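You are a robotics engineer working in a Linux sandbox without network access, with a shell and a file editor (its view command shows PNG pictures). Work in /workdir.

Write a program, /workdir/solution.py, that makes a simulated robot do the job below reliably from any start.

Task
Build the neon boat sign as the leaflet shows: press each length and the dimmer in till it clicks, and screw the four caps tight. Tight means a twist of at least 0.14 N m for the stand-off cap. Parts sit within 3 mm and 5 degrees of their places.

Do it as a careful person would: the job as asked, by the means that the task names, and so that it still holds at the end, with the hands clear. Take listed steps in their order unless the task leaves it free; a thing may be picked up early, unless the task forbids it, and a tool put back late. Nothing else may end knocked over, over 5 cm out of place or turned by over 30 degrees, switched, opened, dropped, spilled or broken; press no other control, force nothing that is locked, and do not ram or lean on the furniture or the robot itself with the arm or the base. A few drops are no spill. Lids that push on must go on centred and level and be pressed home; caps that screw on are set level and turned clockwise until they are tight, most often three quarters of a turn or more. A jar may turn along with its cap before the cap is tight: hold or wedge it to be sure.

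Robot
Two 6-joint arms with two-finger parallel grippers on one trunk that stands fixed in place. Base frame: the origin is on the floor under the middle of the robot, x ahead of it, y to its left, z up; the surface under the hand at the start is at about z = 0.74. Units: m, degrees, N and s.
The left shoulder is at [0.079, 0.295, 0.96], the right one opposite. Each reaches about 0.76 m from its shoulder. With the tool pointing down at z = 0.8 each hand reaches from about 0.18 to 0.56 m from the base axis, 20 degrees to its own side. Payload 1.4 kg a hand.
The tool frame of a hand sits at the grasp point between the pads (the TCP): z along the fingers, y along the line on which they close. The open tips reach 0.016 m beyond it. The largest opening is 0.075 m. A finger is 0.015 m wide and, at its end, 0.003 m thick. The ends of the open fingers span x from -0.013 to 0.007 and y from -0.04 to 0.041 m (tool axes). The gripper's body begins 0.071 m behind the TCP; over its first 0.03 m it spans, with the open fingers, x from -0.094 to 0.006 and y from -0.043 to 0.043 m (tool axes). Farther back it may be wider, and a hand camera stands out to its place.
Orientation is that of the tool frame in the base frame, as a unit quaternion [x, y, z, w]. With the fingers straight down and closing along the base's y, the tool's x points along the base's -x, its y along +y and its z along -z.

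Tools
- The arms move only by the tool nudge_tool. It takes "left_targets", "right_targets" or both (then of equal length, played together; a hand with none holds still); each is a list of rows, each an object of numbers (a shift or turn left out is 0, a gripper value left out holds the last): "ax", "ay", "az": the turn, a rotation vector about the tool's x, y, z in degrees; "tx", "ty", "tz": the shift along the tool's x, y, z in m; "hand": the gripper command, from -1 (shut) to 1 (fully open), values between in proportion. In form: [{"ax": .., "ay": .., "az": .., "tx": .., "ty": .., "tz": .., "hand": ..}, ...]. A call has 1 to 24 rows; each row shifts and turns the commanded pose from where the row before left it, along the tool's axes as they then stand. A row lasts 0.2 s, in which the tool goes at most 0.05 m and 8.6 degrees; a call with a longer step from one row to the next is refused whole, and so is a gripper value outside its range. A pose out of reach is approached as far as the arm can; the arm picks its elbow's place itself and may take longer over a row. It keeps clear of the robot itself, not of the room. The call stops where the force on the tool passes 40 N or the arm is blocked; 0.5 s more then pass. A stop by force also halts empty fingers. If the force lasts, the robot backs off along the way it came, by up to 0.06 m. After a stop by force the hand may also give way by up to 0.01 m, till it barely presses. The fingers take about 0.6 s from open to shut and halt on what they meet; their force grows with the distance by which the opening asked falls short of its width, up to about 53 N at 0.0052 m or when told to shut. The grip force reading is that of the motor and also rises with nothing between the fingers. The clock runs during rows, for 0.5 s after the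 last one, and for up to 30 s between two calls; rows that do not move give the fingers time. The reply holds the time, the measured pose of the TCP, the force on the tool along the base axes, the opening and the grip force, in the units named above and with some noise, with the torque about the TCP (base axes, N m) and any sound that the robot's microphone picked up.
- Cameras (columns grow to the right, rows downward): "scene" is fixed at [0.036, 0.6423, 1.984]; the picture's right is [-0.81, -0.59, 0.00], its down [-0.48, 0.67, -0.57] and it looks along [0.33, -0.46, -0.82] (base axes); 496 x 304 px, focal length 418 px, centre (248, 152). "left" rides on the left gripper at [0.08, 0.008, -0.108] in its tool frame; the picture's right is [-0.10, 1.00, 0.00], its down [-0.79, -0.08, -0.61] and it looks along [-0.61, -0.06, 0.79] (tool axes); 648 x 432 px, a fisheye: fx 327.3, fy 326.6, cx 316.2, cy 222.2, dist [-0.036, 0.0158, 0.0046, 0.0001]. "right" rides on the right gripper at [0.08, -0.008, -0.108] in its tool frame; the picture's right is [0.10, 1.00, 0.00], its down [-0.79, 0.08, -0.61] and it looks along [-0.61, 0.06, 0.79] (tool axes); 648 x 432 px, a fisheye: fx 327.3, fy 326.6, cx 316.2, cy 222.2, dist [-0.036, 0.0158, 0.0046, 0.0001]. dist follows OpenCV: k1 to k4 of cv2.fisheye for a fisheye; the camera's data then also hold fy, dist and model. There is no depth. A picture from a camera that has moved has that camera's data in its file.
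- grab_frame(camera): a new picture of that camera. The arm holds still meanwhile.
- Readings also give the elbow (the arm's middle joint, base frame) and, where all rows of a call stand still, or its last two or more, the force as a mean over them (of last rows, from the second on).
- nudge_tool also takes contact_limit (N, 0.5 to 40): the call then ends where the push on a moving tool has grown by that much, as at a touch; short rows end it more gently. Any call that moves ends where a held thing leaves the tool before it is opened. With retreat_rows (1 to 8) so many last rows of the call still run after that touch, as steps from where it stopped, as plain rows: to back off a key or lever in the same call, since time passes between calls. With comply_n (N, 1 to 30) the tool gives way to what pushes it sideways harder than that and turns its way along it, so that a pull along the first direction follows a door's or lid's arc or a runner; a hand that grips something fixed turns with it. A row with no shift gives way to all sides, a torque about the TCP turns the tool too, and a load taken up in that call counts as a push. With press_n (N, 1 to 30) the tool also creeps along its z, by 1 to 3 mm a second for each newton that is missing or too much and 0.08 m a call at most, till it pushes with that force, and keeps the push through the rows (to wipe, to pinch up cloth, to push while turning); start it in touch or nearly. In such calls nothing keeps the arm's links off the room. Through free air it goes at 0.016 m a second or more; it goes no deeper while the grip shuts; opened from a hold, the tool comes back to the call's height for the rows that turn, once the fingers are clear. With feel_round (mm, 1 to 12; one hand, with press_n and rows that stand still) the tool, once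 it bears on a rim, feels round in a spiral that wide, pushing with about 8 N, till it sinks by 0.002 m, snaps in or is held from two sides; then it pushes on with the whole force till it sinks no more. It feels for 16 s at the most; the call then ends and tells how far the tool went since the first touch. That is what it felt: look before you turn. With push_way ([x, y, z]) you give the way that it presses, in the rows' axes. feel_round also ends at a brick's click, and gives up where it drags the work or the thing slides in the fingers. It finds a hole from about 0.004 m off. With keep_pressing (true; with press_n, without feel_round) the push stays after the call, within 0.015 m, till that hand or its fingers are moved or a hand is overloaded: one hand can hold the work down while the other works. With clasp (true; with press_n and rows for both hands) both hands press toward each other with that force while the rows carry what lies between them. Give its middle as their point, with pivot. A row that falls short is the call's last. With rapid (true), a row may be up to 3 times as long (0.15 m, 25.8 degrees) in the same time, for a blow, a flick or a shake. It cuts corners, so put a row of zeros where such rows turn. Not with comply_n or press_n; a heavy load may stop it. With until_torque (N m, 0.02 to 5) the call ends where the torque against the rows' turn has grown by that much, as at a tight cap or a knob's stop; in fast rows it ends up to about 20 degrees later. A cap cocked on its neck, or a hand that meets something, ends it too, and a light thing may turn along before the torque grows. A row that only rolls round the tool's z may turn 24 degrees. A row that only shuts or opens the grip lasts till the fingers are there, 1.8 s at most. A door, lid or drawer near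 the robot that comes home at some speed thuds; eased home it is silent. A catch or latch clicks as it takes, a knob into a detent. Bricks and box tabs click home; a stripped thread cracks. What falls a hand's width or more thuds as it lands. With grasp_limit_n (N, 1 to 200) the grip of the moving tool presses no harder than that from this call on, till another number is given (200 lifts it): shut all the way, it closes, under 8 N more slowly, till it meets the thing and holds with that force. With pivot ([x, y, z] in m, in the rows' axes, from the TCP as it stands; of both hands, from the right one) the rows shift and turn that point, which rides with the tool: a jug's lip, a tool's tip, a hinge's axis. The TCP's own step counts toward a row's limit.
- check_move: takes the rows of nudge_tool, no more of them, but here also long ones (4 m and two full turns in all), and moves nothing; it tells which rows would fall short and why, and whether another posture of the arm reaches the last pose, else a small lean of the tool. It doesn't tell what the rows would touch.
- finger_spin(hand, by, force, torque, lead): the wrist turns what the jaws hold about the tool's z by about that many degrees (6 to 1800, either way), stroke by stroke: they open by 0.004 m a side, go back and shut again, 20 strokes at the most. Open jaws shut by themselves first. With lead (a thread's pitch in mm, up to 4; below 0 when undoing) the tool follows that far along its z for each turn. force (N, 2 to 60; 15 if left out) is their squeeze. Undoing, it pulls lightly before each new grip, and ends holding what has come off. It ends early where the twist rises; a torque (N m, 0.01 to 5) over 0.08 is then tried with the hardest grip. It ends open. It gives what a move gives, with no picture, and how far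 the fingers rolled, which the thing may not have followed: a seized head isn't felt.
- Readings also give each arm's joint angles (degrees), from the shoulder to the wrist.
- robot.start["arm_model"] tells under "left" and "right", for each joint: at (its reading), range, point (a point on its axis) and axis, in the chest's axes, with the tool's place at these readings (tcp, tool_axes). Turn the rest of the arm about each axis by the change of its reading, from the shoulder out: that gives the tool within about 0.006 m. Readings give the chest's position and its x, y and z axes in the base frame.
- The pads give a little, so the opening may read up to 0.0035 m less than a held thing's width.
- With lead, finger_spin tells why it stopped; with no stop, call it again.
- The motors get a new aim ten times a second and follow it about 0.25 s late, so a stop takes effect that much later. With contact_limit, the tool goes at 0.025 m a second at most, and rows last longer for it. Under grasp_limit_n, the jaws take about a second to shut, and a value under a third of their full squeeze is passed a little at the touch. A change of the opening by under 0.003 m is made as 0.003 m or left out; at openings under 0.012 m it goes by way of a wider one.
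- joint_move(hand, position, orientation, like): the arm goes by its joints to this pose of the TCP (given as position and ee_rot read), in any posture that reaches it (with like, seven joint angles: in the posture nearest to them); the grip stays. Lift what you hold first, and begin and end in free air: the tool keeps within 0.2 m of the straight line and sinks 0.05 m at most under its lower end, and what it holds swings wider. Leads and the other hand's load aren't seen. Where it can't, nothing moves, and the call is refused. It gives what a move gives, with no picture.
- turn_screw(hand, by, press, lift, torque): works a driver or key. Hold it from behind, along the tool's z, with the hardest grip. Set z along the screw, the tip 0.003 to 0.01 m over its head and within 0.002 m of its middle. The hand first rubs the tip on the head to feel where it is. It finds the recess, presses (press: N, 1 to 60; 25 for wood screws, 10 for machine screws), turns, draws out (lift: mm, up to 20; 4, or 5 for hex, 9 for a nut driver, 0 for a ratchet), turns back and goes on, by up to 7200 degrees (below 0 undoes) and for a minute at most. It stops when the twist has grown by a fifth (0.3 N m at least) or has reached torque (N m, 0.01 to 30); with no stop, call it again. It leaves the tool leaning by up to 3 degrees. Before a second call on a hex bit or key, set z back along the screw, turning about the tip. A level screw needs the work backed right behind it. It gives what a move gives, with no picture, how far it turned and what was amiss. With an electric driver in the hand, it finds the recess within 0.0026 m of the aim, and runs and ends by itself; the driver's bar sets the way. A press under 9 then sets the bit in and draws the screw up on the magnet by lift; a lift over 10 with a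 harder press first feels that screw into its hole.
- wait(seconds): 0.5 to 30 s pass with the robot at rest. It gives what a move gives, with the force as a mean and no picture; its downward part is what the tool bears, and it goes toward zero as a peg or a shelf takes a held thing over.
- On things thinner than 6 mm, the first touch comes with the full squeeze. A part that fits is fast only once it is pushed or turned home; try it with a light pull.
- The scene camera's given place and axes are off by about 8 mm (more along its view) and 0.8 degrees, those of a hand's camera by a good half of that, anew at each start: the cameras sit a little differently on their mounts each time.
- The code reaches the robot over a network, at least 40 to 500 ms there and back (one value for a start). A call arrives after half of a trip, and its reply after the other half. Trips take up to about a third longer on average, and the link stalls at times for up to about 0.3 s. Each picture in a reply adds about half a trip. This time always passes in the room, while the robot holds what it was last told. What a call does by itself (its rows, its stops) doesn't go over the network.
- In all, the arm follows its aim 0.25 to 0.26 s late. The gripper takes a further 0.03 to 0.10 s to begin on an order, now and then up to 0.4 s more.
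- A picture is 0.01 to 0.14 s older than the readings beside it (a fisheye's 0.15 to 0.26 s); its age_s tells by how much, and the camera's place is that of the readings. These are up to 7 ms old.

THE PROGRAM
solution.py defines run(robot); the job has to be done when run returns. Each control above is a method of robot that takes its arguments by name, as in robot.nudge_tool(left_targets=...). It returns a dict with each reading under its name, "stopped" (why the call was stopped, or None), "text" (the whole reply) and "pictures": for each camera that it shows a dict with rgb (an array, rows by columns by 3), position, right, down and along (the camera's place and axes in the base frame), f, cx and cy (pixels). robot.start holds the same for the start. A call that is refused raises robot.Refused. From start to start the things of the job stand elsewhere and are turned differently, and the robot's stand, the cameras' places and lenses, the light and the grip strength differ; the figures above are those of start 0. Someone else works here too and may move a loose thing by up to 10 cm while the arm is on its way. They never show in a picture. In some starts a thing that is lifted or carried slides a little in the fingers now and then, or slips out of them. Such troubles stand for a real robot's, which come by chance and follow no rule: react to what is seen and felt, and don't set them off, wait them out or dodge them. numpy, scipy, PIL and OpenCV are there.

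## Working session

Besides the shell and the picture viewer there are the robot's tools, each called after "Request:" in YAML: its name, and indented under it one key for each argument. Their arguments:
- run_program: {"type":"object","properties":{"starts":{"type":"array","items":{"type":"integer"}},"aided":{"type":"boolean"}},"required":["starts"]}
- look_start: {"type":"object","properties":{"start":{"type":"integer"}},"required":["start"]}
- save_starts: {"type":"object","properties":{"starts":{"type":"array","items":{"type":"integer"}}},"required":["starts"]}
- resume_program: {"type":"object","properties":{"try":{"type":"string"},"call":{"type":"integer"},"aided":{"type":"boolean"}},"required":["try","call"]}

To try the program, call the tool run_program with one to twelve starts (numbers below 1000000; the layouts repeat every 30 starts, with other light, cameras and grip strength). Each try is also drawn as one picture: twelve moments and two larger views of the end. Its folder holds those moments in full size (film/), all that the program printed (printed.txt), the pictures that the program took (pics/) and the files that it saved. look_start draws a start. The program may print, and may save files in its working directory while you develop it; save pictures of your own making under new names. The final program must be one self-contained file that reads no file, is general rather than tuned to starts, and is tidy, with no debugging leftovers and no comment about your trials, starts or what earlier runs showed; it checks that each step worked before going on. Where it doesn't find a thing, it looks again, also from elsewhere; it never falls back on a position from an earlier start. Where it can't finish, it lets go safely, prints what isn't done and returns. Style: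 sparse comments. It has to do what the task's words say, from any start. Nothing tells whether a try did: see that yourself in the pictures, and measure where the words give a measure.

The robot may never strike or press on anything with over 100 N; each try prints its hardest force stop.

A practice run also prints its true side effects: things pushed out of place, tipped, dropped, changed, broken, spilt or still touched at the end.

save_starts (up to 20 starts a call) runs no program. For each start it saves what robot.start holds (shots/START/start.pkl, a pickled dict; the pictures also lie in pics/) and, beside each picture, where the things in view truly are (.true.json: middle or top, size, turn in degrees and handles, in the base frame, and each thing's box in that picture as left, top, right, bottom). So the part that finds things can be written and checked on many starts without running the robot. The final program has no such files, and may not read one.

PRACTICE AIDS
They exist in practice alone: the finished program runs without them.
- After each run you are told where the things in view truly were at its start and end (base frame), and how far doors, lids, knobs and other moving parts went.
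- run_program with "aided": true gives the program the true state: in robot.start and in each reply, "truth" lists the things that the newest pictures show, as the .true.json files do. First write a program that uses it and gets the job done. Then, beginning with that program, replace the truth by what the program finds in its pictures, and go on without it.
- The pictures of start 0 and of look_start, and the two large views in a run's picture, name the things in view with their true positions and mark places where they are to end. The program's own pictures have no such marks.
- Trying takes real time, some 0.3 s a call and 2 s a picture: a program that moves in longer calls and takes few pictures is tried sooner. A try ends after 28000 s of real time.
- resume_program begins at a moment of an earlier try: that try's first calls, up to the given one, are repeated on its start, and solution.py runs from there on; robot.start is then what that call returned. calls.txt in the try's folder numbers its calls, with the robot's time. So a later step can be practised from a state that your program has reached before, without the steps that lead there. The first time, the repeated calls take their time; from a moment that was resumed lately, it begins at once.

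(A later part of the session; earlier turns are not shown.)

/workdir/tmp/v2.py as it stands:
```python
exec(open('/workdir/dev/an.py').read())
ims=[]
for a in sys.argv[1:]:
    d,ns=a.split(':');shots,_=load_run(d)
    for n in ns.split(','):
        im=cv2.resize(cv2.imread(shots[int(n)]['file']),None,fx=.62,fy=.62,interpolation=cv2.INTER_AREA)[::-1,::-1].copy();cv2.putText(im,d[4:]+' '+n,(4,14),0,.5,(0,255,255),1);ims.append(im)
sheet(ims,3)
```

```bash
cd /workdir; cat src/90_job.py src/40_arm.py
```

```text
# ---------------------------------------------------------------- the job

TRIES = 9  # setbacks allowed for each part
MOST_TIME = 5500  # s
MISHAPS = (Trouble, ValueError, cv2.error)


class Lost(Trouble):
    """No more of a kind of part can be found or reached."""


class Job(CapFitter):
    def __init__(self, robot):
        super().__init__(robot)
        self.move, self.failed = None, []

    def choices(self, places):
        """Pairs of a loose part and a place for it: parts on the board first, then the most promising, then the closest."""
        def rank(pair):
            thing, place = pair
            misses = sum(norm(at - thing.pose[:3, 3]) < 0.02 for at in self.misses)
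            beyond_reach = all(norm(homeward(arm, thing.pose)) > 0.75 for arm in self.arms.values())
            return (misses + 2 * beyond_reach - is_raised(thing.pose) * 1.6 + thing.misfits.count(place) - len(thing.misfits) / 2
                    + norm(thing.pose[:3, 3] - (self.bench.board @ place.seat)[:3, 3]) / 4)

        pairs = [(thing, place) for thing in self.bench.things for place in places if thing.shape.upright is place.shape]
        return [pair for pair in sorted(pairs, key=rank) if rank(pair) < 2.9]

    def plan(self, places):
        for thing, place in self.choices(places):
            self.last_seen = thing.pose[:3, 3]
            if thing.shape is place.shape.on_side and not thing.foot_known:
                self.find_foot(thing, sum(move.kind == 'roll' for move in self.failed) == 5)
            move = plan_move(self.bench, list(self.arms.values()), thing, place, self.failed)
            if move:
                return move, place
        return None

    def search(self, places):
        """Looks for a part that can be taken: from all sides where one was lost or last seen, then all over the table."""
        shape = places[0].shape
        traces = [point[:2] for point in (self.dropped.get(shape), self.last_seen) if point is not None]
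        spots = sorted(grid((0.28, 0.46, 0.64), np.arange(-0.63, 0.64, 0.18)), key=lambda spot: norm(spot - traces[0]))
        for spot, heading in [(spot, h) for spot in traces for h in (0, 60, -60)] + [(spot, h) for h in (0, 50) for spot in spots]:
            picture = self.view(self.nearest_arm(spot), (*spot, TABLE_Z + 0.01), 0.25, (heading, -10, 0))
            if picture:
                self.bench.note(picture, shape if shape in self.dropped else None)
                log('  search',picture.number,spot,[(t.shape.name,t.pose[:3,3]) for t in self.bench.things if t.shape.upright is places[0].shape],true_of(self.robot,places[0].shape.name)) #dbg
                planned = self.plan(places)
                if planned or any(place.state == 'loose' for place in places):
                    return planned
        raise Lost('no %s can be found within reach' % shape.name)

    def fasten(self, place):
        place.tries += 1
        is_cap = place.shape.name == 'cap'
        if (not is_cap or place.tries > 1 and place.turned < CAUGHT_TURN) and not self.lies_in_place(place):
            raise Trouble('the %s does not lie in its place' % place.shape.name)
        if is_cap:
            return self.screw_tight(place)
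        self.move = plan_press(self.bench, self.arms.values(), place, self.failed)
        if not self.move:
            raise Trouble('there is no room to press the %s' % place.shape.name)
        self.press_again(self.move, place)

    def advance(self, places):
        """One move toward filling one of these like places."""
        planned = all(place.state == 'empty' for place in places) and (self.plan(places) or self.search(places))
        for place in places:
            if place.state == 'loose':
                return self.fasten(place)
        move, place = planned
        self.move = move
        log('MOVE',move.thing.shape.name,move.arm.hand,'cost %.1f'%move.cost,move.kind,None if move.spot is None else move.spot[:2,3],'from',move.thing.pose[:3,3],'to',place.seat[:2,3],'hold',move.hold[:3,3]*1000,'tilt %.0f'%angle_between(move.hold[:3,2],-UP),'t',self.robot.time,'call',self.robot.count) #dbg
        if move.kind == 'roll':
            return self.roll_over(move)
        if move.kind == 'rake':
            self.failed.append(move)  # if it takes another, that had better be a different one
            return self.rake_in(move)
        self.take(move)
        if move.kind == 'carry':
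            move.thing.carries += 1
            self.put(move.arm, move.spot)
        elif move.kind == 'flip':
            self.turn_over(move.arm)
        elif place.shape.name == 'cap':
            self.set_on_stud(move.arm, place)
        else:
            self.seat(move.arm, [place] + [p for p in places if p is not place and p not in move.thing.misfits])

    def give_up_hold(self, arm):
        self.dropped[self.held.shape.upright], self.held = (arm.tool @ inv(self.grasp))[:3, 3], None

    def clear_hand(self, arm):
        if self.held and not fills_grip(arm, self.span):
            self.give_up_hold(arm)
        if Relief(self.bench).clearance(arm, arm.tool, arm.width) < 0.02:
            self.back_out(arm) if self.held else self.let_go(arm, arm.width + 0.008)
        if self.board_in_doubt:
            self.find_board_again(arm)
        if self.held:
            self.set_aside(arm)

    def recover(self):
        """Gets the hand empty and clear after a setback."""
        for _ in range(3):
            with contextlib.suppress(*MISHAPS):
                return self.clear_hand(self.busy)
        if self.held:
            self.give_up_hold(self.busy)
        with contextlib.suppress(*MISHAPS):
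            self.let_go(self.busy, self.busy.width + 0.012)

    def fill(self, places):
        """Works at a step of the leaflet till its places are filled, or it has failed too often."""
        self.failed, self.misses, setbacks = [], [], 0
        self.listen_anew()
        for place in places:
            place.tries = 0
        while setbacks < TRIES * len(places) and (unfilled := [p for p in places if p.state != 'seated' and p.tries < TRIES - 1]):
            if max(arm.reply['time_s'] for arm in self.arms.values()) > MOST_TIME:
                raise Trouble('the time is up')
            self.move = None
            try:
                self.advance(unfilled)
                setbacks += 0.25
            except Lost as lost:
                log('LOST',lost) #dbg
                return
            except MISHAPS as trouble:
                log('TROUBLE',trouble,'' if isinstance(trouble,Trouble) else traceback.format_exc()) #dbg
                setbacks += 1
                self.failed += [self.move] if self.move else []
                self.recover()

    def inspect(self):
        """Looks over the board; a place that is seen to be bare has to be filled again."""
        places, counts = self.bench.places, 0
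        for arm, x in itertools.product(self.arms.values(), (-0.05, 0.05)):
            picture = self.view(arm, self.bench.board[:3, 3] + (x, 0.06 * SIDE[arm.hand], 0), 0.27)
            fit = picture and fit_board(picture, places, self.bench.board, (0.004,) * 3 + (1,) * 3, (8, 5, 3, 3))
            if fit and fit.share > 0.5:
                counts = counts + np.array([coverage(picture, p.shape, fit.pose @ p.seat) for p in places])
        log('INSPECT',np.transpose(counts)) #dbg
        for place, (shown, coloured) in zip(places, counts + np.zeros((len(places), 2))):
            if place.state != 'empty' and shown > 15 and coloured < 0.15 * shown:
                place.state, self.dropped[place.shape] = 'empty', (self.bench.board @ place.seat)[:3, 3]

    def build(self):
        self.survey()
        steps = [list(step) for _, step in itertools.groupby(self.bench.places, lambda place: place.shape)]
        for step in steps[:-1] + steps:
            self.fill(step)
        self.inspect()
        for step in steps:
            self.fill(step)


def run(robot):
    job = Job(robot)
    try:
        job.build()
    except MISHAPS as trouble:
        print('Stopped:', trouble)
        job.recover()
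    for arm in job.arms.values():
        with contextlib.suppress(*MISHAPS):
            job.park(arm)
    undone = [place.shape.name for place in job.bench.places if place.state != 'seated']
    print('Not done: ' + ', '.join(undone) if undone else 'The sign is built.')
# ---------------------------------------------------------------- the arms

# Joint offsets (degrees), then shift and turn of the arm's root and of its flange.
ERROR_MEAN = np.r_[np.zeros(8), -0.003, 0, -0.014, np.zeros(7)]
ERROR_SPREAD = np.r_[0.4, 0.6, 0.6, 2.5, 2, 0.7, np.array([9, 4, 3]) * MM, np.radians([0.2, 0.5, 0.5]),
                     np.array([8, 5, 7]) * MM, np.radians([0.7, 0.9, 4.5])]
SAG = np.array([0, 0.045, 0.022, 0.254, 0.607, 0])  # degrees per N m
BACKLASH = np.array([0.177, 0.097, 0.035, 0.057, 0.108, 0.066])
STIFFNESS = np.radians([80, 80, 80, 10, 10, 10])  # N m per degree
BIAS = np.array([0, -0.22, 0.05, -0.2, 0.04, 0])  # the middle of a joint's friction, degrees
JITTER = np.array([0.06, 0.14, 0.22, 0.13, 0.08, 0.1])  # how exactly a joint stops after a run
STICK = np.array([0.12, 0.17, 0.5, 0.15, 0.16, 0.1])  # and after a small step
LOW, HIGH = np.array([-100, -70, -68, -84, -78, -113]), np.array([100, 108, 74, 84, 78, 113])
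ACROSS = 72  # how far an arm may swing in front of the trunk
SUBSETS, SHOULDER = grid(*[(0, 1)] * 6), np.eye(6)[1]
STEADY_LEAD, BRIEF_LEAD = np.repeat((10, 25), 3), np.repeat((19, 27), 3)  # how far a joint's aim may be ahead of it in a push, degrees
UNHURRIED = (5, 7)  # degrees a row, for the shoulder and the elbow
LIGHT_PUSH, BODY_GAP = 7, 0.012
PUSHES = grid(*[np.linspace(-0.35, 0.35, 15)] * 2, (-1,))
TOLERANCE = np.array([0.0005, 0.0005, 0.0012])
LOOSE = np.diag(1 / np.r_[0.001, 0.001, 0.001, np.radians([2.5, 2.5, 2])])


def sag(hand, q):
    torque = weight_torque(hand, q)
    return SAG * torque + np.array([0, 0, 0, 0.16, 0, 0]) * np.tanh(torque / 0.1)


def true_tool(hand, errors, sagged):
    root = pose(None, arm_root(hand))
    return root @ twist(errors[6:12]) @ inv(root) @ forward(hand, sagged + errors[:6]) @ twist(errors[12:])


class Arm:
    """One arm: knows its true pose from its calibration, and steers its joints through their friction."""

    def __init__(self, robot, hand, sounds):
        self.robot, self.hand, self.sounds = robot, hand, sounds
        self.errors, self.mount, self.gain = ERROR_MEAN.copy(), MOUNT[hand], np.ones(3)
        self.aim, self.adrift = read_joints(hand, robot.start), True
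        self.low, self.high, self.trails = LOW.copy(), HIGH.copy(), np.zeros((2, 6, 3)).tolist()
        (self.low if hand == 'left' else self.high)[0] = -SIDE[hand] * ACROSS
        self.read(robot.start)

    def band(self, q):
        """How far a joint's reading trails its aim."""
        load = abs(weight_torque(self.hand, q))
        return np.array([0.35, 0.06, 1.1, 1.12, 1.03, 0.8]) + load * (0, 0.15, 0, 0, 0, 0)

    def hear(self, reply):
        self.sounds.extend((sound, self.tool[:3, 3]) for sound in re.findall(r'\b(snap|pop)\b', reply['text']))

    def read(self, reply):
        reading = read_joints(self.hand, reply)
        self.q = reading - BACKLASH * np.clip(1.3 * (self.aim - reading) / self.band(reading), -1, 1)
        self.width, self.force = reply[self.hand + '_width'], np.array(reply[self.hand + '_ft_force'])
        self.reply = reply

    def tool_at(self, q):
        return true_tool(self.hand, self.errors, q + sag(self.hand, q))

    @property
    def tool(self):
        return self.tool_at(self.q)

    def sagged_joints(self, tools):
        root = pose(None, arm_root(self.hand))
        nominal = (root @ inv(twist(self.errors[6:12])) @ inv(root)) @ tools @ inv(twist(self.errors[12:]))
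        return inverse(self.hand, nominal) - self.errors[:6]

    def joints(self, tools):
        """Joint angles for true tool poses; NaN for those out of reach."""
        sagged = self.sagged_joints(tools)
        q = sagged - sag(self.hand, sagged - sag(self.hand, sagged))
        q[~np.all((q > self.low) & (q < self.high), -1)] = np.nan
        return q

    def near(self, tool, offset):
        """The shifted pose, leaned so that the sticky elbow need not turn on the way between the two."""
        q = self.sagged_joints(tool)
        leans = Rotation.from_rotvec(np.outer(np.linspace(-0.06, 0.06, 41), turn(2, np.nan_to_num(q[0]))[:, 1]))
        tools = pose(leans.as_matrix() @ tool[:3, :3], tool[:3, 3] + offset)
        bend = abs(self.joints(tools)[:, 2] - self.joints(tool)[2])
        return shifted(tool, offset) if np.isnan(bend).all() else tools[np.nanargmin(bend)]

    def send(self, aims, opening=None, opening_row=0, **options):
        """Plays joint aims as rows. A call that is cut short raises Trouble."""
        if self.adrift:
            self.jump(self.aim)
        rows, last = [], self.aim
        for aim in aims:
            for count in range(int((abs(aim - last)[1:3] / UNHURRIED).max()) + 1, 200):
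                poses = forward(self.hand, np.linspace(last, aim, count + 1))
                steps = untwist(inv(poses[:-1]) @ poses[1:])
                if norm(steps[:, :3]).max() < 0.048 and norm(steps[:, 3:]).max() < np.radians(8.4):
                    break
            rows += [dict(zip(('tx', 'ty', 'tz', 'ax', 'ay', 'az'), map(float, (*s[:3], *np.degrees(s[3:]))))) for s in steps]
            last = aim
        for row, width in zip(rows[opening_row:], () if opening is None else np.atleast_1d(opening)):
            row['hand'] = float(np.clip(2 * width / WIDE_OPEN - 1, -1, 1))
        self.aim = last
        for first in range(0, len(rows), 24):
            try:
                reply = self.robot.nudge_tool(**{self.hand + '_targets': rows[first:first + 24]}, **options)
            except self.robot.Refused as refusal:
                reply = dict(self.reply, stopped=str(refusal), text='')
            self.hear(reply)
            if reply['stopped'] or 'out of reach' in reply['text']:
                self.aim, self.adrift = read_joints(self.hand, reply), True
                self.read(reply)
                raise Trouble(reply['stopped'] or 'a pose is out of reach')
        self.read(reply)

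    def jump(self, q):
        """Moves by an absolute command, which also makes the aim known again."""
        tool, side = forward(self.hand, q), SIDE[self.hand]
        like = [-side * q[0], q[1], 0, q[2] + 90, q[3], side * q[4] + 90, -side * q[5]]
        self.adrift = False
        try:
            reply = self.robot.joint_move(hand=self.hand, position=tool[:3, 3].tolist(), like=[float(a) for a in like],
                                          orientation=Rotation.from_matrix(tool[:3, :3]).as_quat().tolist())
        except self.robot.Refused:
            return
        self.aim = q
        self.hear(reply)
        self.read(reply)

    def lead(self, q, way):
        """The aim, less the angle, at which joints that turn this way come to rest."""
        back, forth = np.array([[np.median(seen[-25:]) for seen in side] for side in self.trails])
        return BIAS + way * (self.band(q) + BACKLASH) + (1 - way) / 2 * back + (1 + way) / 2 * forth

    def learn_friction(self, step):
        trail = self.aim - self.q - BIAS - np.sign(step) * (self.band(self.q) + BACKLASH)
        for j in np.flatnonzero((abs(step) > 1.2) & (abs(trail) < 0.8)):
            self.trails[int(step[j] > 0)][j].append(trail[j])

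    def glide(self, path, opening=None, **options):
        """Follows joint poses, each joint led by its friction, and slows down at the end."""
        if not len(path) or np.isnan(path).any():
            raise Trouble('a pose is out of reach')
        aims, last, lead = [], self.q, self.aim - self.q
        for q in path:
            lead = np.where(abs(q - last) > 0.3, self.lead(q, np.sign(q - last)), lead)
            aims.append(q + lead)
            last, step = q, q - last
        longest = max(abs(step).max(), 0.1)
        ending = [aims[-1] - step * rest / longest for rest in (5, 2, 0.6, 0, 0) if rest < longest]
        self.send(aims[:-1] + ending, opening, **options)
        if abs(self.q - last).max() > 1.5:
            log('  UNSETTLED',self.q-last) #dbg
            self.send([self.aim] * 3)
        self.learn_friction(step)
        self.adrift = abs(self.q - last).max() > 2.5
        if self.adrift: log('  ADRIFT',self.q-last) #dbg

    def miss(self, tool, q=None):
        now = self.tool_at(self.q if q is None else q)
        return np.r_[tool[:3, 3] - now[:3, 3], Rotation.from_matrix(tool[:3, :3] @ now[:3, :3].T).as_rotvec()]

    def step_to(self, tool, weights):
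        """A joint move to a nearby pose, leaving still those joints whose jitter would do more harm than good."""
        def solve(parts, miss):
            return np.linalg.solve(np.swapaxes(parts, -1, -2) @ parts + np.eye(6) * 0.01, (miss @ parts)[..., None])[..., 0]

        jac, miss = weights @ np.radians(jacobian(self.hand, self.q)), weights @ self.miss(tool)
        steps = solve(jac * SUBSETS[:, None], miss)
        jitter = np.where(abs(steps) > 1.2, JITTER, STICK) * SUBSETS * norm(jac.T)
        best = (norm(steps @ jac.T - miss) ** 2 + norm(jitter) ** 2).argmin()
        step = steps[best] + solve(jac * SUBSETS[best], weights @ self.miss(tool, self.q + steps[best]))
        return step * SUBSETS[best]

    def creep(self, step):
        """A short, slow move: takes up the slack in the joints that have to turn, then turns them together."""
        if not np.all((self.q + step > self.low - 2) & (self.q + step < self.high + 2)):
            raise Trouble('a pose is out of reach')
        way, middle = np.sign(step), self.lead(self.q, 0)
        start = self.q + np.where(way == 0, middle + 0.85 * (self.aim - self.q - middle), self.lead(self.q, way))
        start = np.where((way * (self.aim - start) > 0) & (abs(step) < 0.5), self.aim, start)
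        aims = np.linspace(start, start + step, int(abs(step).max() / 1.2) + 2)
        self.send([*aims[int(abs(start - self.aim).max() < 0.6):], aims[-1]])
        self.learn_friction(step)

    def ease(self, tool, weights=LOOSE):
        self.creep(self.step_to(tool, weights))

    def settle(self, tool, weights=LOOSE, within=1.8, tries=4):
        """Creeps up on a nearby pose, till the weighted miss is small enough."""
        for _ in range(tries):
            if abs(weights @ self.miss(tool)).max() < within or not self.step_to(tool, weights).any():
                break
            self.ease(tool, weights)

    def nod(self, q, depth):
        """The turn of the shoulder alone that lowers the tool so far: the one move that keeps to its line."""
        return SHOULDER * np.degrees(depth / -jacobian(self.hand, q)[2, 1])

    def raised(self, tool, height):
        q = self.joints(tool)
        if np.isnan(q).any():
            raise Trouble('a pose is out of reach')
        return self.tool_at(q - self.nod(q, height))

    def sink_to(self, tool, beyond):
        self.creep(self.nod(self.q, beyond - self.miss(tool)[2]))

    def aiming_weights(self, points):
        """Weighs a miss by what it does to these points, and hardly at all along the way that the shoulder lowers them."""
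        levers = np.asarray(points) - self.tool[:3, 3]
        shifts = [np.c_[np.eye(3), np.cross(np.eye(3), lever).T] / TOLERANCE[:, None] for lever in levers]
        weights = np.concatenate(shifts + [np.eye(6)[3:] / np.radians(2)])
        way = unit(weights @ jacobian(self.hand, self.q)[:, 1])
        return weights - 0.7 * np.outer(way, way @ weights)

    def pushes(self, q, point, force, most, slants=PUSHES):
        """The joints' leads for pushes of various slants, and costs for slant, for a strained wrist and for force not to be had."""
        leads, q = force * slants @ jacobian(self.hand, q, point)[..., :3, :] / STIFFNESS, q[..., None, :]
        free = np.minimum(np.where(leads > 0, self.high - q, q - self.low) + 4, most)
        share = (free / abs(leads).clip(1e-9)).min(-1).clip(0, 1)
        room, left = off_body(self.hand, q), off_body(self.hand, q + leads * share[..., None])
        share *= np.where(left < np.minimum(room, BODY_GAP), (room - BODY_GAP).clip(0) / (room - left).clip(1e-9), 1)
        leads *= share[..., None]
        return leads, ((1 - share) * force / 3) ** 2 + (norm(slants[:, :2]) / 0.15) ** 2 + (abs(leads[..., 3:]).max(-1) / 12) ** 2

    def steady_force(self, point):
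        """The hardest push that the shoulder can keep up."""
        return STEADY_LEAD[1] * STIFFNESS[1] / abs(jacobian(self.hand, self.q, point)[2, 1])

    def push(self, point, force):
        """Bears down on what the hand touches, briefly if it cannot keep that up, and eases off to a light push."""
        brief = force > self.steady_force(point)
        leads, cost = self.pushes(self.q, point, force, BRIEF_LEAD if brief else STEADY_LEAD)
        lead = leads[cost.argmin()]
        ramp = np.linspace(self.aim, self.q + lead, 2 if brief else int(abs(lead).sum() / 7) + 3)[1:]
        q0=self.q #dbg
        self.send([*ramp, *[ramp[-1]] * (1 if brief else 3), self.q + lead * LIGHT_PUSH / force])
        log('    push %.0f cost %.1f slant'%(force,cost.min()),PUSHES[cost.argmin(),:2],'F',self.force,'lead',lead,'moved',(self.tool-self.tool_at(q0))[:3,3]*1000,'w %.1f'%(self.width*1000),[s for s,_ in self.sounds]) #dbg

    def grip(self, opening, **options):
        """Moves the fingers; before they open, it takes the strain off the joints."""
        try:
            self.send([self.q + self.lead(self.q, 0)] * 2 if opening else [self.aim], opening, -1, **options)
        except Trouble:
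            self.send([self.aim], opening, **options)

    def look(self):
        reply = self.robot.grab_frame(camera=self.hand)
        self.hear(reply)
        shot = reply['pictures'][self.hand]
        self.gain = table_gain(shot['rgb'], self.gain)
        picture = Picture(shot, self.gain, self.mount, self.width)
        picture.q, picture.hand = self.q, self.hand
        picture.place(self.tool)
        return picture


class Calibration:
    """Finds the arms' errors and the board's place from pictures of the board."""

    def __init__(self, arms):
        self.arms, self.views, self.board = arms, [], flat_pose(0.45, 0, BOARD_Z, 90)

    def add(self, picture, fit):
        if not self.views:
            self.board = flat_pose(*fit.pose[:2, 3], BOARD_Z, yaw_of(fit.pose))
        floor = np.diag(np.r_[[0.0003] * 3, np.radians([0.07] * 3)] ** 2)
        weight = np.linalg.cholesky(np.linalg.inv(np.linalg.inv(fit.information + np.eye(6) * 10) + floor)).T
        self.views.append([picture.hand, picture.q + sag(picture.hand, picture.q), inv(fit.pose) @ picture.camera, weight])
        self.solve(3 if len(self.views) < 20 else 1)

    def move_board(self, seen):
        board = flat_pose(*seen[:2, 3], BOARD_Z, yaw_of(seen))
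        for view in self.views:
            view[2] = inv(board) @ self.board @ view[2]
        self.board = board

    def solve(self, rounds):
        groups = {hand: [np.array(c) for c in zip(*(v[1:] for v in self.views if v[0] == hand))] for hand in self.arms}

        def misses(hand, errors, board):
            q, cameras, weights = groups[hand]
            seen = cameras @ inv(self.arms[hand].mount)
            modelled = inv(flat_pose(*board[:2], BOARD_Z, board[2])) @ true_tool(hand, errors, q)
            spin = Rotation.from_matrix(modelled[:, :3, :3] @ np.swapaxes(seen[:, :3, :3], 1, 2)).as_rotvec()
            return (weights @ np.c_[modelled[:, :3, 3] - seen[:, :3, 3], spin][..., None])[..., 0]

        spread = np.r_[ERROR_SPREAD, ERROR_SPREAD, 0.1, 0.1, 20]
        for _ in range(rounds):
            x = np.concatenate([arm.errors for arm in self.arms.values()] + [self.board[:2, 3], [yaw_of(self.board)]])
            normal, gradient = np.eye(39), (x - np.r_[ERROR_MEAN, ERROR_MEAN, x[36:]]) / spread
            for number, hand in enumerate(self.arms):
                if not groups[hand]:
                    continue
                own = np.r_[18 * number:18 * number + 18, 36:39]
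                values = np.array([misses(hand, v[:18], v[18:]) for v in x[own] + np.r_[[np.zeros(21)], np.diag(spread[own]) * 1e-4]])
                trust = np.repeat(1 / (1 + norm(values[0]) ** 2 / 100), 6)
                jac = (values[1:] - values[0]).reshape(21, -1) / 1e-4
                normal[np.ix_(own, own)] += (jac * trust) @ jac.T
                gradient[own] += (jac * trust) @ values[0].ravel()
            x -= np.linalg.solve(normal, gradient) * spread
            for number, arm in enumerate(self.arms.values()):
                arm.errors = x[18 * number:18 * number + 18]
            self.board = flat_pose(*x[36:38], BOARD_Z, x[38])
```

```bash
cd /workdir; cut -c1-220 runs/033_start62/log.txt | head -150
```

```text
mode 0
mount left 230 0.5808080808080808 [0.21 0.55 0.28 0.13 0.13 0.18] [-0.07 -4.13 -4.02  0.18  0.02 -0.33]
mount right 254 0.6414141414141414 [0.22 0.55 0.28 0.13 0.13 0.18] [ 0.68  1.08  0.31  0.13 -0.32 -0.44]
  hole 1.03
  hole 1.05
  hole 1.18
  hole 1.27
  hole 0.98
  hole 1.01
  hole 0.99
  hole 1.00
  hole 0.99
  hole 1.04
  hole 1.32
  hole 0.98
  hole 0.98
  hole 1.00
  hole 1.00
  hole 0.99
  hole 1.01
  hole 1.00
  hole 0.99
  hole 1.31
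  hole 1.03
  hole 1.03
  hole 0.99
CAPS [array([ 0.51, -0.52]), array([ 0.63, -0.41]), array([ 0.49, -0.4 ]), array([ 0.55, -0.37])]
checkpoint c52 call 52 t 83.5
MOVE cap right cost 2.5 flip None from [ 0.51 -0.52  0.74] to [ 0.16 -0.12] hold [-1.8   1.31 19.4 ] tilt 12 t 83.5 call 52
  overlook slant 34 tilt 0 back 0.09 cost 0.0
  hole 1.00
  ways [29.7]
  spot 24 cap 43 0.90 sd 1.6 [-0.56 -0.01  0.73 -0.   -0.   -0.  ]
  close 36 0.75 [-1.22  0.26  0.4  -0.02 -0.03  0.  ] open 0.045 z 1.1
  grip miss [-0.38  0.88 -1.54 -0.17  0.29 -0.32]
  hold 26 w 23.5 27 0.90 0.93 doubt 57 37 [ 1.55 -0.8   1.95 -0.13  0.06  0.04]
  swing at [ 0.46 -0.46] 60 cost 1.4
  hold 27 w 23.5 13 0.52 0.52 doubt 202 198 [ 1.32 -0.49  1.92 -0.34 -0.38 -0.04]
  put miss [ 4.8  -1.13 -0.33 -1.21 -0.23 -0.03] F [-3.8 -0.3  6.5]
  TIPPED cap 12.112775534317235 [ 0.46 -0.45] t 110.8 []
  grip miss [ -5.1    0.76 -11.19   1.49   0.59  -0.42]
TROUBLE the fingers do not get round the cap
checkpoint c75 call 75 t 125.1
MOVE cap right cost 2.5 flip None from [ 0.46 -0.45  0.74] to [ 0.16 -0.12] hold [-0.06  0.55 18.5 ] tilt 0 t 125.1 call 75
  overlook slant 22 tilt 0 back 0.09 cost 0.0
  hole 1.01
  ways [32.6]
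  spot 29 cap 42 0.88 sd 1.0 [-0.5  -1.31  0.77 -0.02 -0.    0.  ]
  close 32 0.67 [-0.76  1.63  1.56 -0.01 -0.    0.  ] open 0.045 z 2.3
  grip miss [-0.19 -0.47  0.07  0.16 -0.11  0.09]
  hold 31 w 23.6 18 0.67 0.70 doubt 150 133 [ 0.26 -0.14 -0.17  0.15  0.01  0.01]
  swing at [ 0.46 -0.46] 60 cost 1.1
  hold 32 w 23.6 25 0.93 0.93 doubt 39 38 [ 0.09 -0.24 -0.13  0.16  0.05 -0.01]
  put miss [ 3.17 -0.48 -1.19 -0.32 -0.29  0.17] F [-1.9 -0.7  7.3]
  TIPPED cap 0.10822409854112519 [ 0.46 -0.46] t 145.2 []
  grip miss [ -5.01   0.71 -11.56   1.39   0.37  -0.94]
TROUBLE the fingers do not get round the cap
checkpoint c97 call 97 t 158.5
MOVE cap right cost 2.5 flip None from [ 0.46 -0.46  0.74] to [ 0.16 -0.12] hold [-0.06  0.55 18.5 ] tilt 0 t 158.5 call 97
  overlook slant 22 tilt 0 back 0.09 cost 0.0
  hole 1.00
  ways [28.2]
  spot 34 cap 42 0.88 sd 1.0 [ 1.84  0.87  0.88 -0.   -0.02 -0.  ]
  close 34 0.71 [-1.12  1.51  1.14 -0.01 -0.02 -0.  ] open 0.045 z 2.0
  grip miss [ 0.24 -0.03  0.4  -0.74  0.32  0.12]
  hold 36 w 23.9 15 0.56 0.52 doubt 195 209 [ 0.13 -0.17 -0.02  0.09  0.03  0.01]
  swing at [ 0.46 -0.46] 60 cost 1.1
  #106 nudge_tool: stopped in row 6 (right hand): the held thing left the tool; the commanded pose is now the measured one
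TROUBLE stopped in row 6 (right hand): the held thing left the tool; the commanded pose is now the measured one
checkpoint c106 call 106 t 172.8
  hole 0.31
  hole 0.99
  search 37 [ 0.45 -0.46] [('cap', array([ 0.46, -0.47,  0.74]))] []
MOVE cap right cost 2.5 flip None from [ 0.46 -0.47  0.74] to [0.16 0.12] hold [-0.51  0.22 18.5 ] tilt 0 t 176.5 call 109
  overlook slant 22 tilt 0 back 0.09 cost 0.0
  hole 0.33
  ways [7.1]
  spot 38 cap 47 0.98 sd 1.0 [-0.43  0.3   0.96 -0.01 -0.01  0.  ]
  close 32 0.67 [-0.25  0.02  1.34  0.   -0.01  0.  ] open 0.045 z 2.3
  grip miss [ 1.42  0.2  -0.96 -0.32  0.11 -0.36]
  hold 40 w 23.8 18 0.67 0.67 doubt 152 149 [ 0.5   0.01 -0.25  0.05  0.1   0.03]
  swing at [ 0.46 -0.46] 60 cost 1.1
  hold 41 w 23.8 24 0.86 0.93 doubt 67 49 [ 0.47  0.06 -0.17 -0.05  0.04  0.05]
  put miss [ 4.42 -0.56 -1.27  0.02 -0.71  0.01] F [-1.7  0.5  6.6]
  TIPPED cap 0.08001371797939913 [ 0.46 -0.46] t 196.9 []
  grip miss [ -5.02  -0.07 -10.49   1.21   1.19   0.01]
TROUBLE the fingers do not get round the cap 
checkpoint c132 call 132 t 210.5
MOVE cap right cost 2.5 flip None from [ 0.46 -0.46  0.74] to [0.16 0.12] hold [-0.06  0.55 18.5 ] tilt 0 t 210.5 call 132
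  overlook slant 22 tilt 0 back 0.09 cost 0.0
  hole 0.36
  ways [34.5]
  spot 43 cap 40 0.83 sd 1.0 [ 2.5   0.15  1.18 -0.01 -0.02 -0.  ]
  close 35 0.73 [-0.42  1.63  1.05 -0.   -0.01 -0.  ] open 0.045 z 2.2
  grip miss [-0.99 -0.11 -1.43 -0.78  0.23  0.05]
  hold 45 w 23.9 24 0.80 0.80 doubt 102 102 [ 0.11 -0.37 -0.05  0.08  0.   -0.  ]
  swing at [ 0.46 -0.46] 60 cost 1.0
  hold 46 w 23.9 28 0.97 0.93 doubt 28 43 [ 0.11 -0.3   0.    0.12 -0.01 -0.  ]
  put miss [ 1.79 -0.27 -1.37 -0.22 -0.08 -0.04] F [-2.8 -0.3  7.3]
  TIPPED cap -0.03299949038494698 [ 0.46 -0.46] t 230.9 []
  grip miss [-5.04 -0.26 -6.44 -1.79  0.92  0.65]
TROUBLE the fingers do not get round the cap 
checkpoint c154 call 154 t 245.2
MOVE cap right cost 2.6 flip None from [ 0.46 -0.46  0.74] to [0.16 0.12] hold [ 0.37  0.41 18.5 ] tilt 0 t 245.2 call 154
  overlook slant 22 tilt 0 back 0.09 cost 0.0
  hole 0.31
  ways [10.9]
  spot 48 cap 47 0.98 sd 1.0 [ 3.21 -0.22  0.59  0.    0.02  0.  ]
  close 34 0.71 [ 0.73  1.54  1.37  0.01  0.   -0.  ] open 0.045 z 2.0
  grip miss [-0.28 -0.35 -0.41 -0.98  0.31  0.1 ]
  hold 50 w 23.4 15 0.52 0.52 doubt 229 226 [ 0.67  0.44 -0.97  0.12 -0.12 -0.01]
  swing at [ 0.46 -0.46] 60 cost 1.2
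  hold 51 w 23.4 27 0.90 0.87 doubt 59 60 [ 0.52  0.45 -0.92  0.2  -0.14  0.01]
  put miss [ 4.71 -1.05 -0.27 -0.28 -1.22 -0.06] F [-2.6 -0.6  6.9]
  TIPPED cap -0.6727169674381138 [ 0.46 -0.45] t 267.7 []
  grip miss [ -5.18   0.62 -11.72   1.93   0.46  -0.38]
TROUBLE the fingers do not get round the cap 
checkpoint c176 call 176 t 281.2
MOVE cap right cost 3.0 flip None from [ 0.46 -0.45  0.74] to [0.16 0.12] hold [ 0.54  0.12 18.5 ] tilt 0 t 281.2 call 176
  overlook slant 22 tilt 0 back 0.09 cost 0.2
  hole 0.30
  ways [6.2]
  spot 53 cap 46 0.96 sd 1.0 [ 2.27 -2.43  0.25  0.    0.   -0.  ]
  close 40 0.83 [1.01 0.7  1.19 0.   0.02 0.  ] open 0.045 z 1.4
  grip miss [ 1.4  -1.38  1.2  -1.48  0.12 -0.19]
  hold 55 w 24.0 18 0.64 0.68 doubt 165 147 [-0.64 -0.33  0.17  0.08  0.06  0.08]
  swing at [ 0.46 -0.46] 60 cost 1.5
  hold 56 w 24.0 25 0.89 0.86 doubt 57 71 [-0.65 -0.18  0.11  0.07 -0.05  0.04]
  put miss [ 2.38 -0.25 -0.74 -0.29 -0.38  0.18] F [-2.1  0.8  6.4]
  TIPPED cap -1.4916932644413028 [ 0.46 -0.46] t 307.0 []
  grip miss [ -5.13   0.22 -10.38   1.18   0.83  -0.44]
TROUBLE the fingers do not get round the cap 
checkpoint c200 call 200 t 320.4
MOVE cap right cost 3.0 flip None from [ 0.46 -0.46  0.74] to [0.16 0.12] hold [-2.04  3.53 19.56] tilt 24 t 320.4 call 200
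  overlook slant 39 tilt 8 back 0.09 cost 0.3
  hole 0.35
  ways [51.2]
  spot 58 cap 36 0.75 sd 1.9 [ 1.35  0.    0.88 -0.   -0.02 -0.  ]
  close 36 0.75 [-0.31  1.11 -0.13 -0.04 -0.06 -0.  ] open 0.045 z 0.8
  grip miss [ 0.93 -0.53  0.97 -0.86  0.1   0.15]
  hold 60 w 23.9 26 0.84 0.84 doubt 86 79 [ 0.37 -0.06  0.21 -0.08  0.18  0.  ]
  swing at [ 0.46 -0.46] 60 cost 1.2
  hold 61 w 23.9 21 0.72 0.72 doubt 134 135 [ 0.24 -0.1   0.34 -0.03  0.36 -0.  ]
  put miss [ 1.1  -0.44 -0.07 -0.07  0.09  0.21] F [-3.3  2.6  5.9]
  TIPPED cap 24.11847206979698 [ 0.46 -0.46] t 340.2 []
  grip miss [ -4.89   1.21 -10.68   1.33   0.83   0.23]
TROUBLE the fingers do not get round the cap 
END 354.8
```

```bash
cd /workdir; sed -n 108,180p src/80_work.py; for s in 61 63 64 65 66 67 68 69 70 71; do echo == $s; grep -E "swing at|TIPPED|grip miss|TROUBLE|UNSETTLED" runs/033_start$s/log.txt | cut -c1-110 | head -14; done
```

```text
        arm, thing, shape = move.arm, move.thing, move.thing.shape
        first = self.overlook(arm, thing, thing.pose @ move.hold)
        lies, covariance = self.locate(thing, first)
        tool = lies @ move.hold
        opening = move.opening if move.squared is None else self.widest_opening(arm, thing.pose @ move.hold, move.opening)
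        way = way_out(tool)
        arm.glide(arm.joints(np.array([shifted(tool, 0.04 * way), arm.near(tool, 0.02 * way)])), opening)
        for reaches in ((8, 5, 3), WIDE):
            second = self.bench.past_board(arm.look(), thing)
            if is_raised(lies):
                fit = fit_shape([first, second], shape, lies, (0.006, 0.006, 0.006, 5, 5, 3), (12, *reaches))
            else:
                fit = fit_shape([second], shape, lies, covariance + variances(BETWEEN_LOOKS), reaches)
            log('  close',fit.count,'%.2f'%fit.share,untwist(inv(lies)@fit.pose)*S6,'open',opening,'z %.1f'%(1000*(fit.pose[2,3]-TABLE_Z))) #dbg
            if fit.share > 0.75 * least_share(thing) and norm(fit.pose[:3, 3] - lies[:3, 3]) < 0.015:
                return fit.pose
        raise Trouble('the %s has moved' % shape.name)

    def roll_over(self, move):
        """Sets one fingertip on a length that lies on its side and spreads the fingers, which tips it onto its foot."""
        arm, thing = move.arm, move.thing
        lies = self.approach(move)
        touch = lies @ move.hold
        bear_on(arm, touch)
        log('  touch miss',apply(inv(lies),arm.tool[:3,3])*1000-move.hold[:3,3]*1000,'F',arm.force) #dbg
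        self.bench.remove(thing)
        thing = Thing(thing.shape.upright, thing.pose @ pose(None, (0, 0.0135, 0)))
        self.bench.things.append(thing)
        arm.send(np.linspace(arm.aim, arm.aim + arm.nod(arm.q, 0.005), len(SPREAD))[1:], SPREAD[1:])
        onward = np.degrees(np.linalg.lstsq(jacobian(arm.hand, arm.q), np.r_[0.01 * lies[:3, 1], 0, 0, 0], 0.02)[0])
        for _ in range(3):
            log('  drag miss',apply(inv(lies),arm.tool[:3,3])*1000-move.hold[:3,3]*1000,'tip z %.1f'%(1000*apply(inv(lies) @ arm.tool, fingers(arm.width))[:, 2].min()),'F',arm.force) #dbg
            if apply(inv(lies) @ arm.tool, fingers(arm.width))[:, 2].min() > 0.007:  # the fingertip is still on top
                arm.send(np.linspace(arm.aim, arm.aim + onward, 3)[1:])
            else: break #dbg
        arm.glide(arm.joints(np.array([shifted(touch, height * UP) for height in (0.015, HOVER)])))
        self.locate(thing, self.overlook(arm, thing, shifted(touch, lies[:3, 1] * 0.012)), np.inf)
        log('  ROLLED') #dbg

    def rake_in(self, move):
        """Sets the shut fingertips down beyond a part, and draws it toward the arm."""
        arm, thing = move.arm, move.thing
        picture = self.view_from_above(arm, thing)
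        if picture:
            self.locate(thing, picture)
        start, end = thing.pose @ move.hold, thing.pose @ move.spot
        self.travel(arm, [arm.raised(start, height) for height in (HOVER + 0.01, 0.025)], 0)
        arm.sink_to(start, RAKE_DEPTH)
        log('  rake miss',arm.miss(start)*S6,'F',arm.force,true_of(self.robot,thing.shape.name)) #dbg
        arm.look() #dbg
        self.bench.forget(thing)
        thing.pose = shifted(thing.pose, 0.6 * (end - start)[:3, 3])
        self.last_seen = thing.pose[:3, 3]
        pressed = arm.joints(blend(start, end, 14)) + arm.nod(arm.q, RAKE_DEPTH)
        arm.glide(np.r_[pressed, arm.joints(np.array([shifted(end, height * UP) for height in (0, 0.02, HOVER)]))])
        picture = self.view_from_above(arm, thing)
        if picture:
            self.bench.note(picture)
        log('  RAKED',[(t.shape.name,t.pose[:3,3]) for t in self.bench.things if t.shape.upright is thing.shape.upright],true_of(self.robot,thing.shape.name)) #dbg

    def close_on(self, arm, shape, lies, hold, leeway, deep=False):
        """Comes down around a part and grips it; gives how far the hand was off along its pads."""
        tool = lies @ hold
        arm.ease(tool)
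        arm.settle(tool, tries=3)
        if deep:
            arm.sink_to(tool, 0.005)
        log('  grip miss',arm.miss(tool)*S6) #dbg
        miss = arm.miss(tool)[:3]
        if max(abs(miss @ tool[:3, 1]), 1.4 * -miss[2], norm(miss) / 2) > leeway:
            raise Trouble('the fingers do not get round the %s' % shape.name)
        along_pads = untwist(inv(tool) @ arm.tool) * (1, 0, 1, 0, 1, 0)
        arm.grip(0, grasp_limit_n=GRIP_FORCE)
== 61
  grip miss [0.81 1.28 0.36 0.06 0.22 0.06]
  swing at [ 0.25 -0.55] -120 cost 0.8
  TIPPED cap 12.12107887549179 [ 0.25 -0.55] t 125.6 [([0.57, -0.408, 0.746], -34.0, 0), ([0.482, -0.58, 0.746
  grip miss [-0.44  0.66  0.51  0.42  0.4  -0.51]
  TIPPED standing cap 48.0 [ 0.25 -0.55] t 144.1 [([0.57, -0.408, 0.746], -34.0, 0), ([0.482, -0.58, 0.746], -
  grip miss [-0.13 -0.03  0.16 -0.14  0.06  0.24]
  TIPPED cap 48.0 [ 0.25 -0.55] t 163.8 [([0.57, -0.408, 0.746], -34.0, 0), ([0.482, -0.58, 0.746], -161.0, 0)
TROUBLE the cap rests on another side than expected 
  grip miss [ 1.01 -0.23  0.73  0.39 -0.55 -0.23]
  swing at [ 0.25 -0.58] -120 cost 0.6
  TIPPED cap -0.21809999919641215 [ 0.25 -0.58] t 194.5 [([0.57, -0.408, 0.746], -34.0, 0), ([0.482, -0.58, 0.
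  grip miss [ 0.55  1.2   0.02  1.24 -0.56 -0.63]
  TIPPED standing cap 48.0 [ 0.25 -0.58] t 213.6 [([0.57, -0.408, 0.746], -34.0, 0), ([0.482, -0.58, 0.746], -
  grip miss [ 1.37 -1.54 -0.76 -0.31 -1.38 -0.89]
== 63
  grip miss [ 4.27 -1.18  3.66 -1.11 -0.12 -0.05]
  swing at [ 0.37 -0.55] -120 cost 1.6
  TIPPED cap 39.29901113916501 [ 0.36 -0.55] t 114.1 []
  grip miss [-0.5   5.73 -8.88  0.01  1.02  0.88]
TROUBLE the fingers do not get round the cap
  grip miss [-0.96 -0.06  0.61  0.14 -0.26 -0.4 ]
  swing at [ 0.37 -0.55] -120 cost 1.4
  TIPPED cap -0.15403970123454938 [ 0.37 -0.55] t 147.6 []
  grip miss [-1.31  4.94 -8.84  0.08  0.9   0.61]
TROUBLE the fingers do not get round the cap
  grip miss [ 0.6  -0.82  0.13 -0.29 -0.03 -0.08]
  swing at [ 0.37 -0.55] -120 cost 1.6
  TIPPED cap -0.005420829951322139 [ 0.36 -0.55] t 178.9 []
  grip miss [-0.9   4.26 -8.4  -0.02  1.17  0.12]
== 64
  UNSETTLED [ 0.07  0.86 -1.72  0.47 -0.23 -0.04]
  UNSETTLED [ 0.07  1.66 -2.57  1.31  0.14 -0.02]
  UNSETTLED [ 0.2  -0.21  1.8  -1.06 -0.18 -0.19]
  grip miss [-0.14 -0.89  1.38  0.8   0.08  0.06]
  swing at [ 0.44 -0.38] 60 cost 1.7
  TIPPED cap 12.987665772627965 [ 0.44 -0.38] t 133.3 []
  grip miss [-2.07 -1.14  0.92 -2.51  0.34  0.51]
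  TIPPED standing cap 48.0 [ 0.44 -0.38] t 151.9 []
  grip miss [-1.34 -1.19 -0.27 -1.87  0.28  0.51]
  TIPPED cap 48.0 [ 0.44 -0.38] t 168.3 []
TROUBLE the cap rests on another side than expected 
  grip miss [-0.71 -0.36  0.92 -0.38  0.42 -0.27]
  swing at [ 0.44 -0.38] 60 cost 1.4
  TIPPED cap -0.01471892784476144 [ 0.44 -0.38] t 195.8 []
== 65
  grip miss [-0.15  0.39 -0.36 -0.44  0.45 -0.04]
  swing at [ 0.32 -0.46] 30 cost 0.7
  TIPPED cap 0.3214738892720137 [ 0.32 -0.46] t 130.7 []
  grip miss [-5.46  1.64 -8.28  0.65  0.55 -0.45]
TROUBLE the fingers do not get round the cap
  grip miss [ 0.37 -0.09 -0.79 -0.26  0.18 -0.84]
  swing at [ 0.32 -0.46] 30 cost 0.6
  TIPPED cap 0.14958724660358394 [ 0.32 -0.46] t 169.6 []
  grip miss [-5.14  1.9  -7.7   1.46  0.92  0.14]
TROUBLE the fingers do not get round the cap
  grip miss [ 1.55 -0.41 -0.49 -0.8   0.16 -0.2 ]
  swing at [ 0.32 -0.46] 30 cost 0.8
  TIPPED cap -0.2390780652358791 [ 0.32 -0.46] t 207.4 []
  grip miss [-4.73  1.97 -7.03  1.6   0.49 -0.51]
== 66
  UNSETTLED [ 0.04  0.15  0.22 -1.52  0.03  0.04]
  grip miss [ 0.22 -0.17  1.82 -0.19  0.84 -0.26]
  swing at [ 0.46 -0.55] -120 cost 1.1
  TIPPED cap 43.521283482778784 [ 0.46 -0.55] t 118.5 []
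  grip miss [-0.07  0.88 -0.65  0.75 -1.34  0.52]
  UNSETTLED [ 0.16  0.04  1.63 -0.56  0.34  0.03]
  TIPPED standing cap 48.0 [ 0.46 -0.55] t 137.8 []
  grip miss [ 0.46  0.1  -0.62  0.29 -0.9   0.33]
  TIPPED cap 48.0 [ 0.46 -0.55] t 155.7 []
TROUBLE the cap rests on another side than expected 
  grip miss [-1.18  0.22 -1.4   0.1   0.65  0.14]
  swing at [ 0.46 -0.55] -120 cost 1.0
  TIPPED cap 0.20511886807354482 [ 0.46 -0.55] t 185.0 []
  grip miss [-0.32 -0.08  0.03  2.07 -1.82 -0.82]
== 67
  grip miss [-0.46  0.43  0.65 -0.59  0.26  0.57]
  swing at [ 0.42 -0.58] -120 cost 1.8
  TIPPED cap 24.216718154006497 [ 0.42 -0.58] t 126.4 []
  grip miss [-1.55  1.38  0.78  1.22 -0.49 -0.32]
  TIPPED standing cap 48.0 [ 0.42 -0.58] t 146.0 []
  grip miss [-1.35  1.65  0.2   1.54 -1.13 -0.3 ]
  TIPPED cap 48.0 [ 0.42 -0.58] t 167.1 []
TROUBLE the cap rests on another side than expected 
  grip miss [-0.19 -0.31 -1.26 -0.85  0.58  0.48]
  swing at [ 0.42 -0.58] -120 cost 1.6
  TIPPED cap -0.5966663449565089 [ 0.41 -0.57] t 197.1 []
  grip miss [ 0.96 -0.37  0.24 -0.7   0.39 -0.96]
  TIPPED standing cap 48.0 [ 0.42 -0.58] t 218.1 []
  grip miss [-0.03 -0.12 -0.11  0.97 -0.99 -1.09]
== 68
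  UNSETTLED [ 0.16  1.57 -0.19 -0.25  0.22  0.03]
  UNSETTLED [-0.1  -0.45  0.58  0.05 -0.2   1.68]
  UNSETTLED [ 0.08 -0.4   0.13  0.33  0.29  1.85]
  grip miss [ 1.55 -1.05  0.19 -0.44  0.56  0.01]
  swing at [ 0.34 -0.46] 30 cost 0.9
  TIPPED cap -0.3934215563488874 [ 0.34 -0.45] t 133.4 []
  grip miss [-1.71 -0.68 -1.52 -0.32  0.43  0.06]
  TIPPED standing cap 48.0 [ 0.35 -0.45] t 154.6 []
  grip miss [-1.42 -0.09 -0.86 -0.72  0.2   0.39]
  TIPPED cap 48.0 [ 0.34 -0.45] t 177.5 []
  UNSETTLED [-0.21 -0.12  0.33 -0.07  2.09 -0.18]
TROUBLE the cap rests on another side than expected 
  grip miss [-0.39 -0.4  -0.65  0.85  0.75 -0.2 ]
  swing at [ 0.34 -0.48] 30 cost 0.9
== 69
  grip miss [-1.09  0.73 -1.77  0.27  1.13  0.32]
  swing at [ 0.34 -0.58] 30 cost 0.8
  TIPPED cap 1.2790838302412195 [ 0.34 -0.57] t 120.2 []
  grip miss [-0.93  0.47 -0.35 -1.16  1.43  0.79]
  TIPPED standing cap 48.0 [ 0.35 -0.58] t 138.9 []
  grip miss [-0.46 -0.76  0.1  -1.28  1.33  0.92]
  TIPPED cap 48.0 [ 0.35 -0.58] t 159.1 []
TROUBLE the cap rests on another side than expected 
  grip miss [0.4  0.24 1.21 0.05 0.47 0.39]
  swing at [ 0.34 -0.55] 30 cost 0.6
  TIPPED cap 0.1841154748725819 [ 0.34 -0.55] t 187.9 []
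  grip miss [ 0.32 -0.88 -0.37 -1.67  0.51  0.46]
  TIPPED standing cap 48.0 [ 0.35 -0.55] t 206.3 []
  grip miss [-1.72  0.57  0.74 -0.95  1.51  0.53]
== 70
  UNSETTLED [ 0.14  0.4  -1.73  0.77 -0.14 -0.09]
  grip miss [ 0.    0.39 -0.89 -0.07 -0.13  0.56]
  swing at [ 0.3  -0.58] -120 cost 0.7
  TIPPED cap -0.053551930601717125 [ 0.29 -0.58] t 110.2 []
  grip miss [ 0.86  0.31 -0.34  0.16 -0.76 -0.38]
  TIPPED standing cap 48.0 [ 0.29 -0.58] t 126.2 []
  grip miss [-0.13  0.6   0.05 -0.28 -0.56  0.65]
  TIPPED cap 48.0 [ 0.29 -0.58] t 143.2 []
TROUBLE the cap rests on another side than expected 
  grip miss [ 1.24 -1.12  0.86 -0.69  0.58  0.17]
  swing at [ 0.3  -0.55] -120 cost 0.7
  TIPPED cap -0.41574720792311726 [ 0.3  -0.55] t 167.0 []
  grip miss [-0.01 -0.87  0.93 -0.53 -0.48  0.23]
  TIPPED standing cap 48.0 [ 0.3  -0.55] t 181.6 []
== 71
  UNSETTLED [-0.25 -0.78  1.67 -1.01  0.43 -0.22]
  grip miss [ 0.52 -0.26 -0.41 -0.31 -0.06  0.22]
  swing at [ 0.34 -0.53] 30 cost 0.6
  TIPPED cap -0.1641747474402701 [ 0.34 -0.53] t 120.0 []
  grip miss [-1.37  0.2  -1.13 -1.56  0.96  0.67]
  TIPPED standing cap 48.0 [ 0.34 -0.53] t 136.4 []
  grip miss [ 0.28  0.27 -0.83 -1.99  0.83  0.79]
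  TIPPED cap 48.0 [ 0.34 -0.53] t 154.9 []
TROUBLE the cap rests on another side than expected 
  grip miss [ 1.26 -1.36  1.29 -0.58  0.35 -0.34]
  swing at [ 0.34 -0.46] -90 cost 0.6
  TIPPED cap -0.013942742317446655 [ 0.34 -0.46] t 182.1 []
  grip miss [ 0.21  0.6   0.21  1.13 -0.54 -1.09]
  TIPPED standing cap 48.0 [ 0.34 -0.46] t 200.6 []
```

```bash
cd /workdir; python3 tmp/v2.py 033_start62:27,28,32,33
```

```text
(no output)
```

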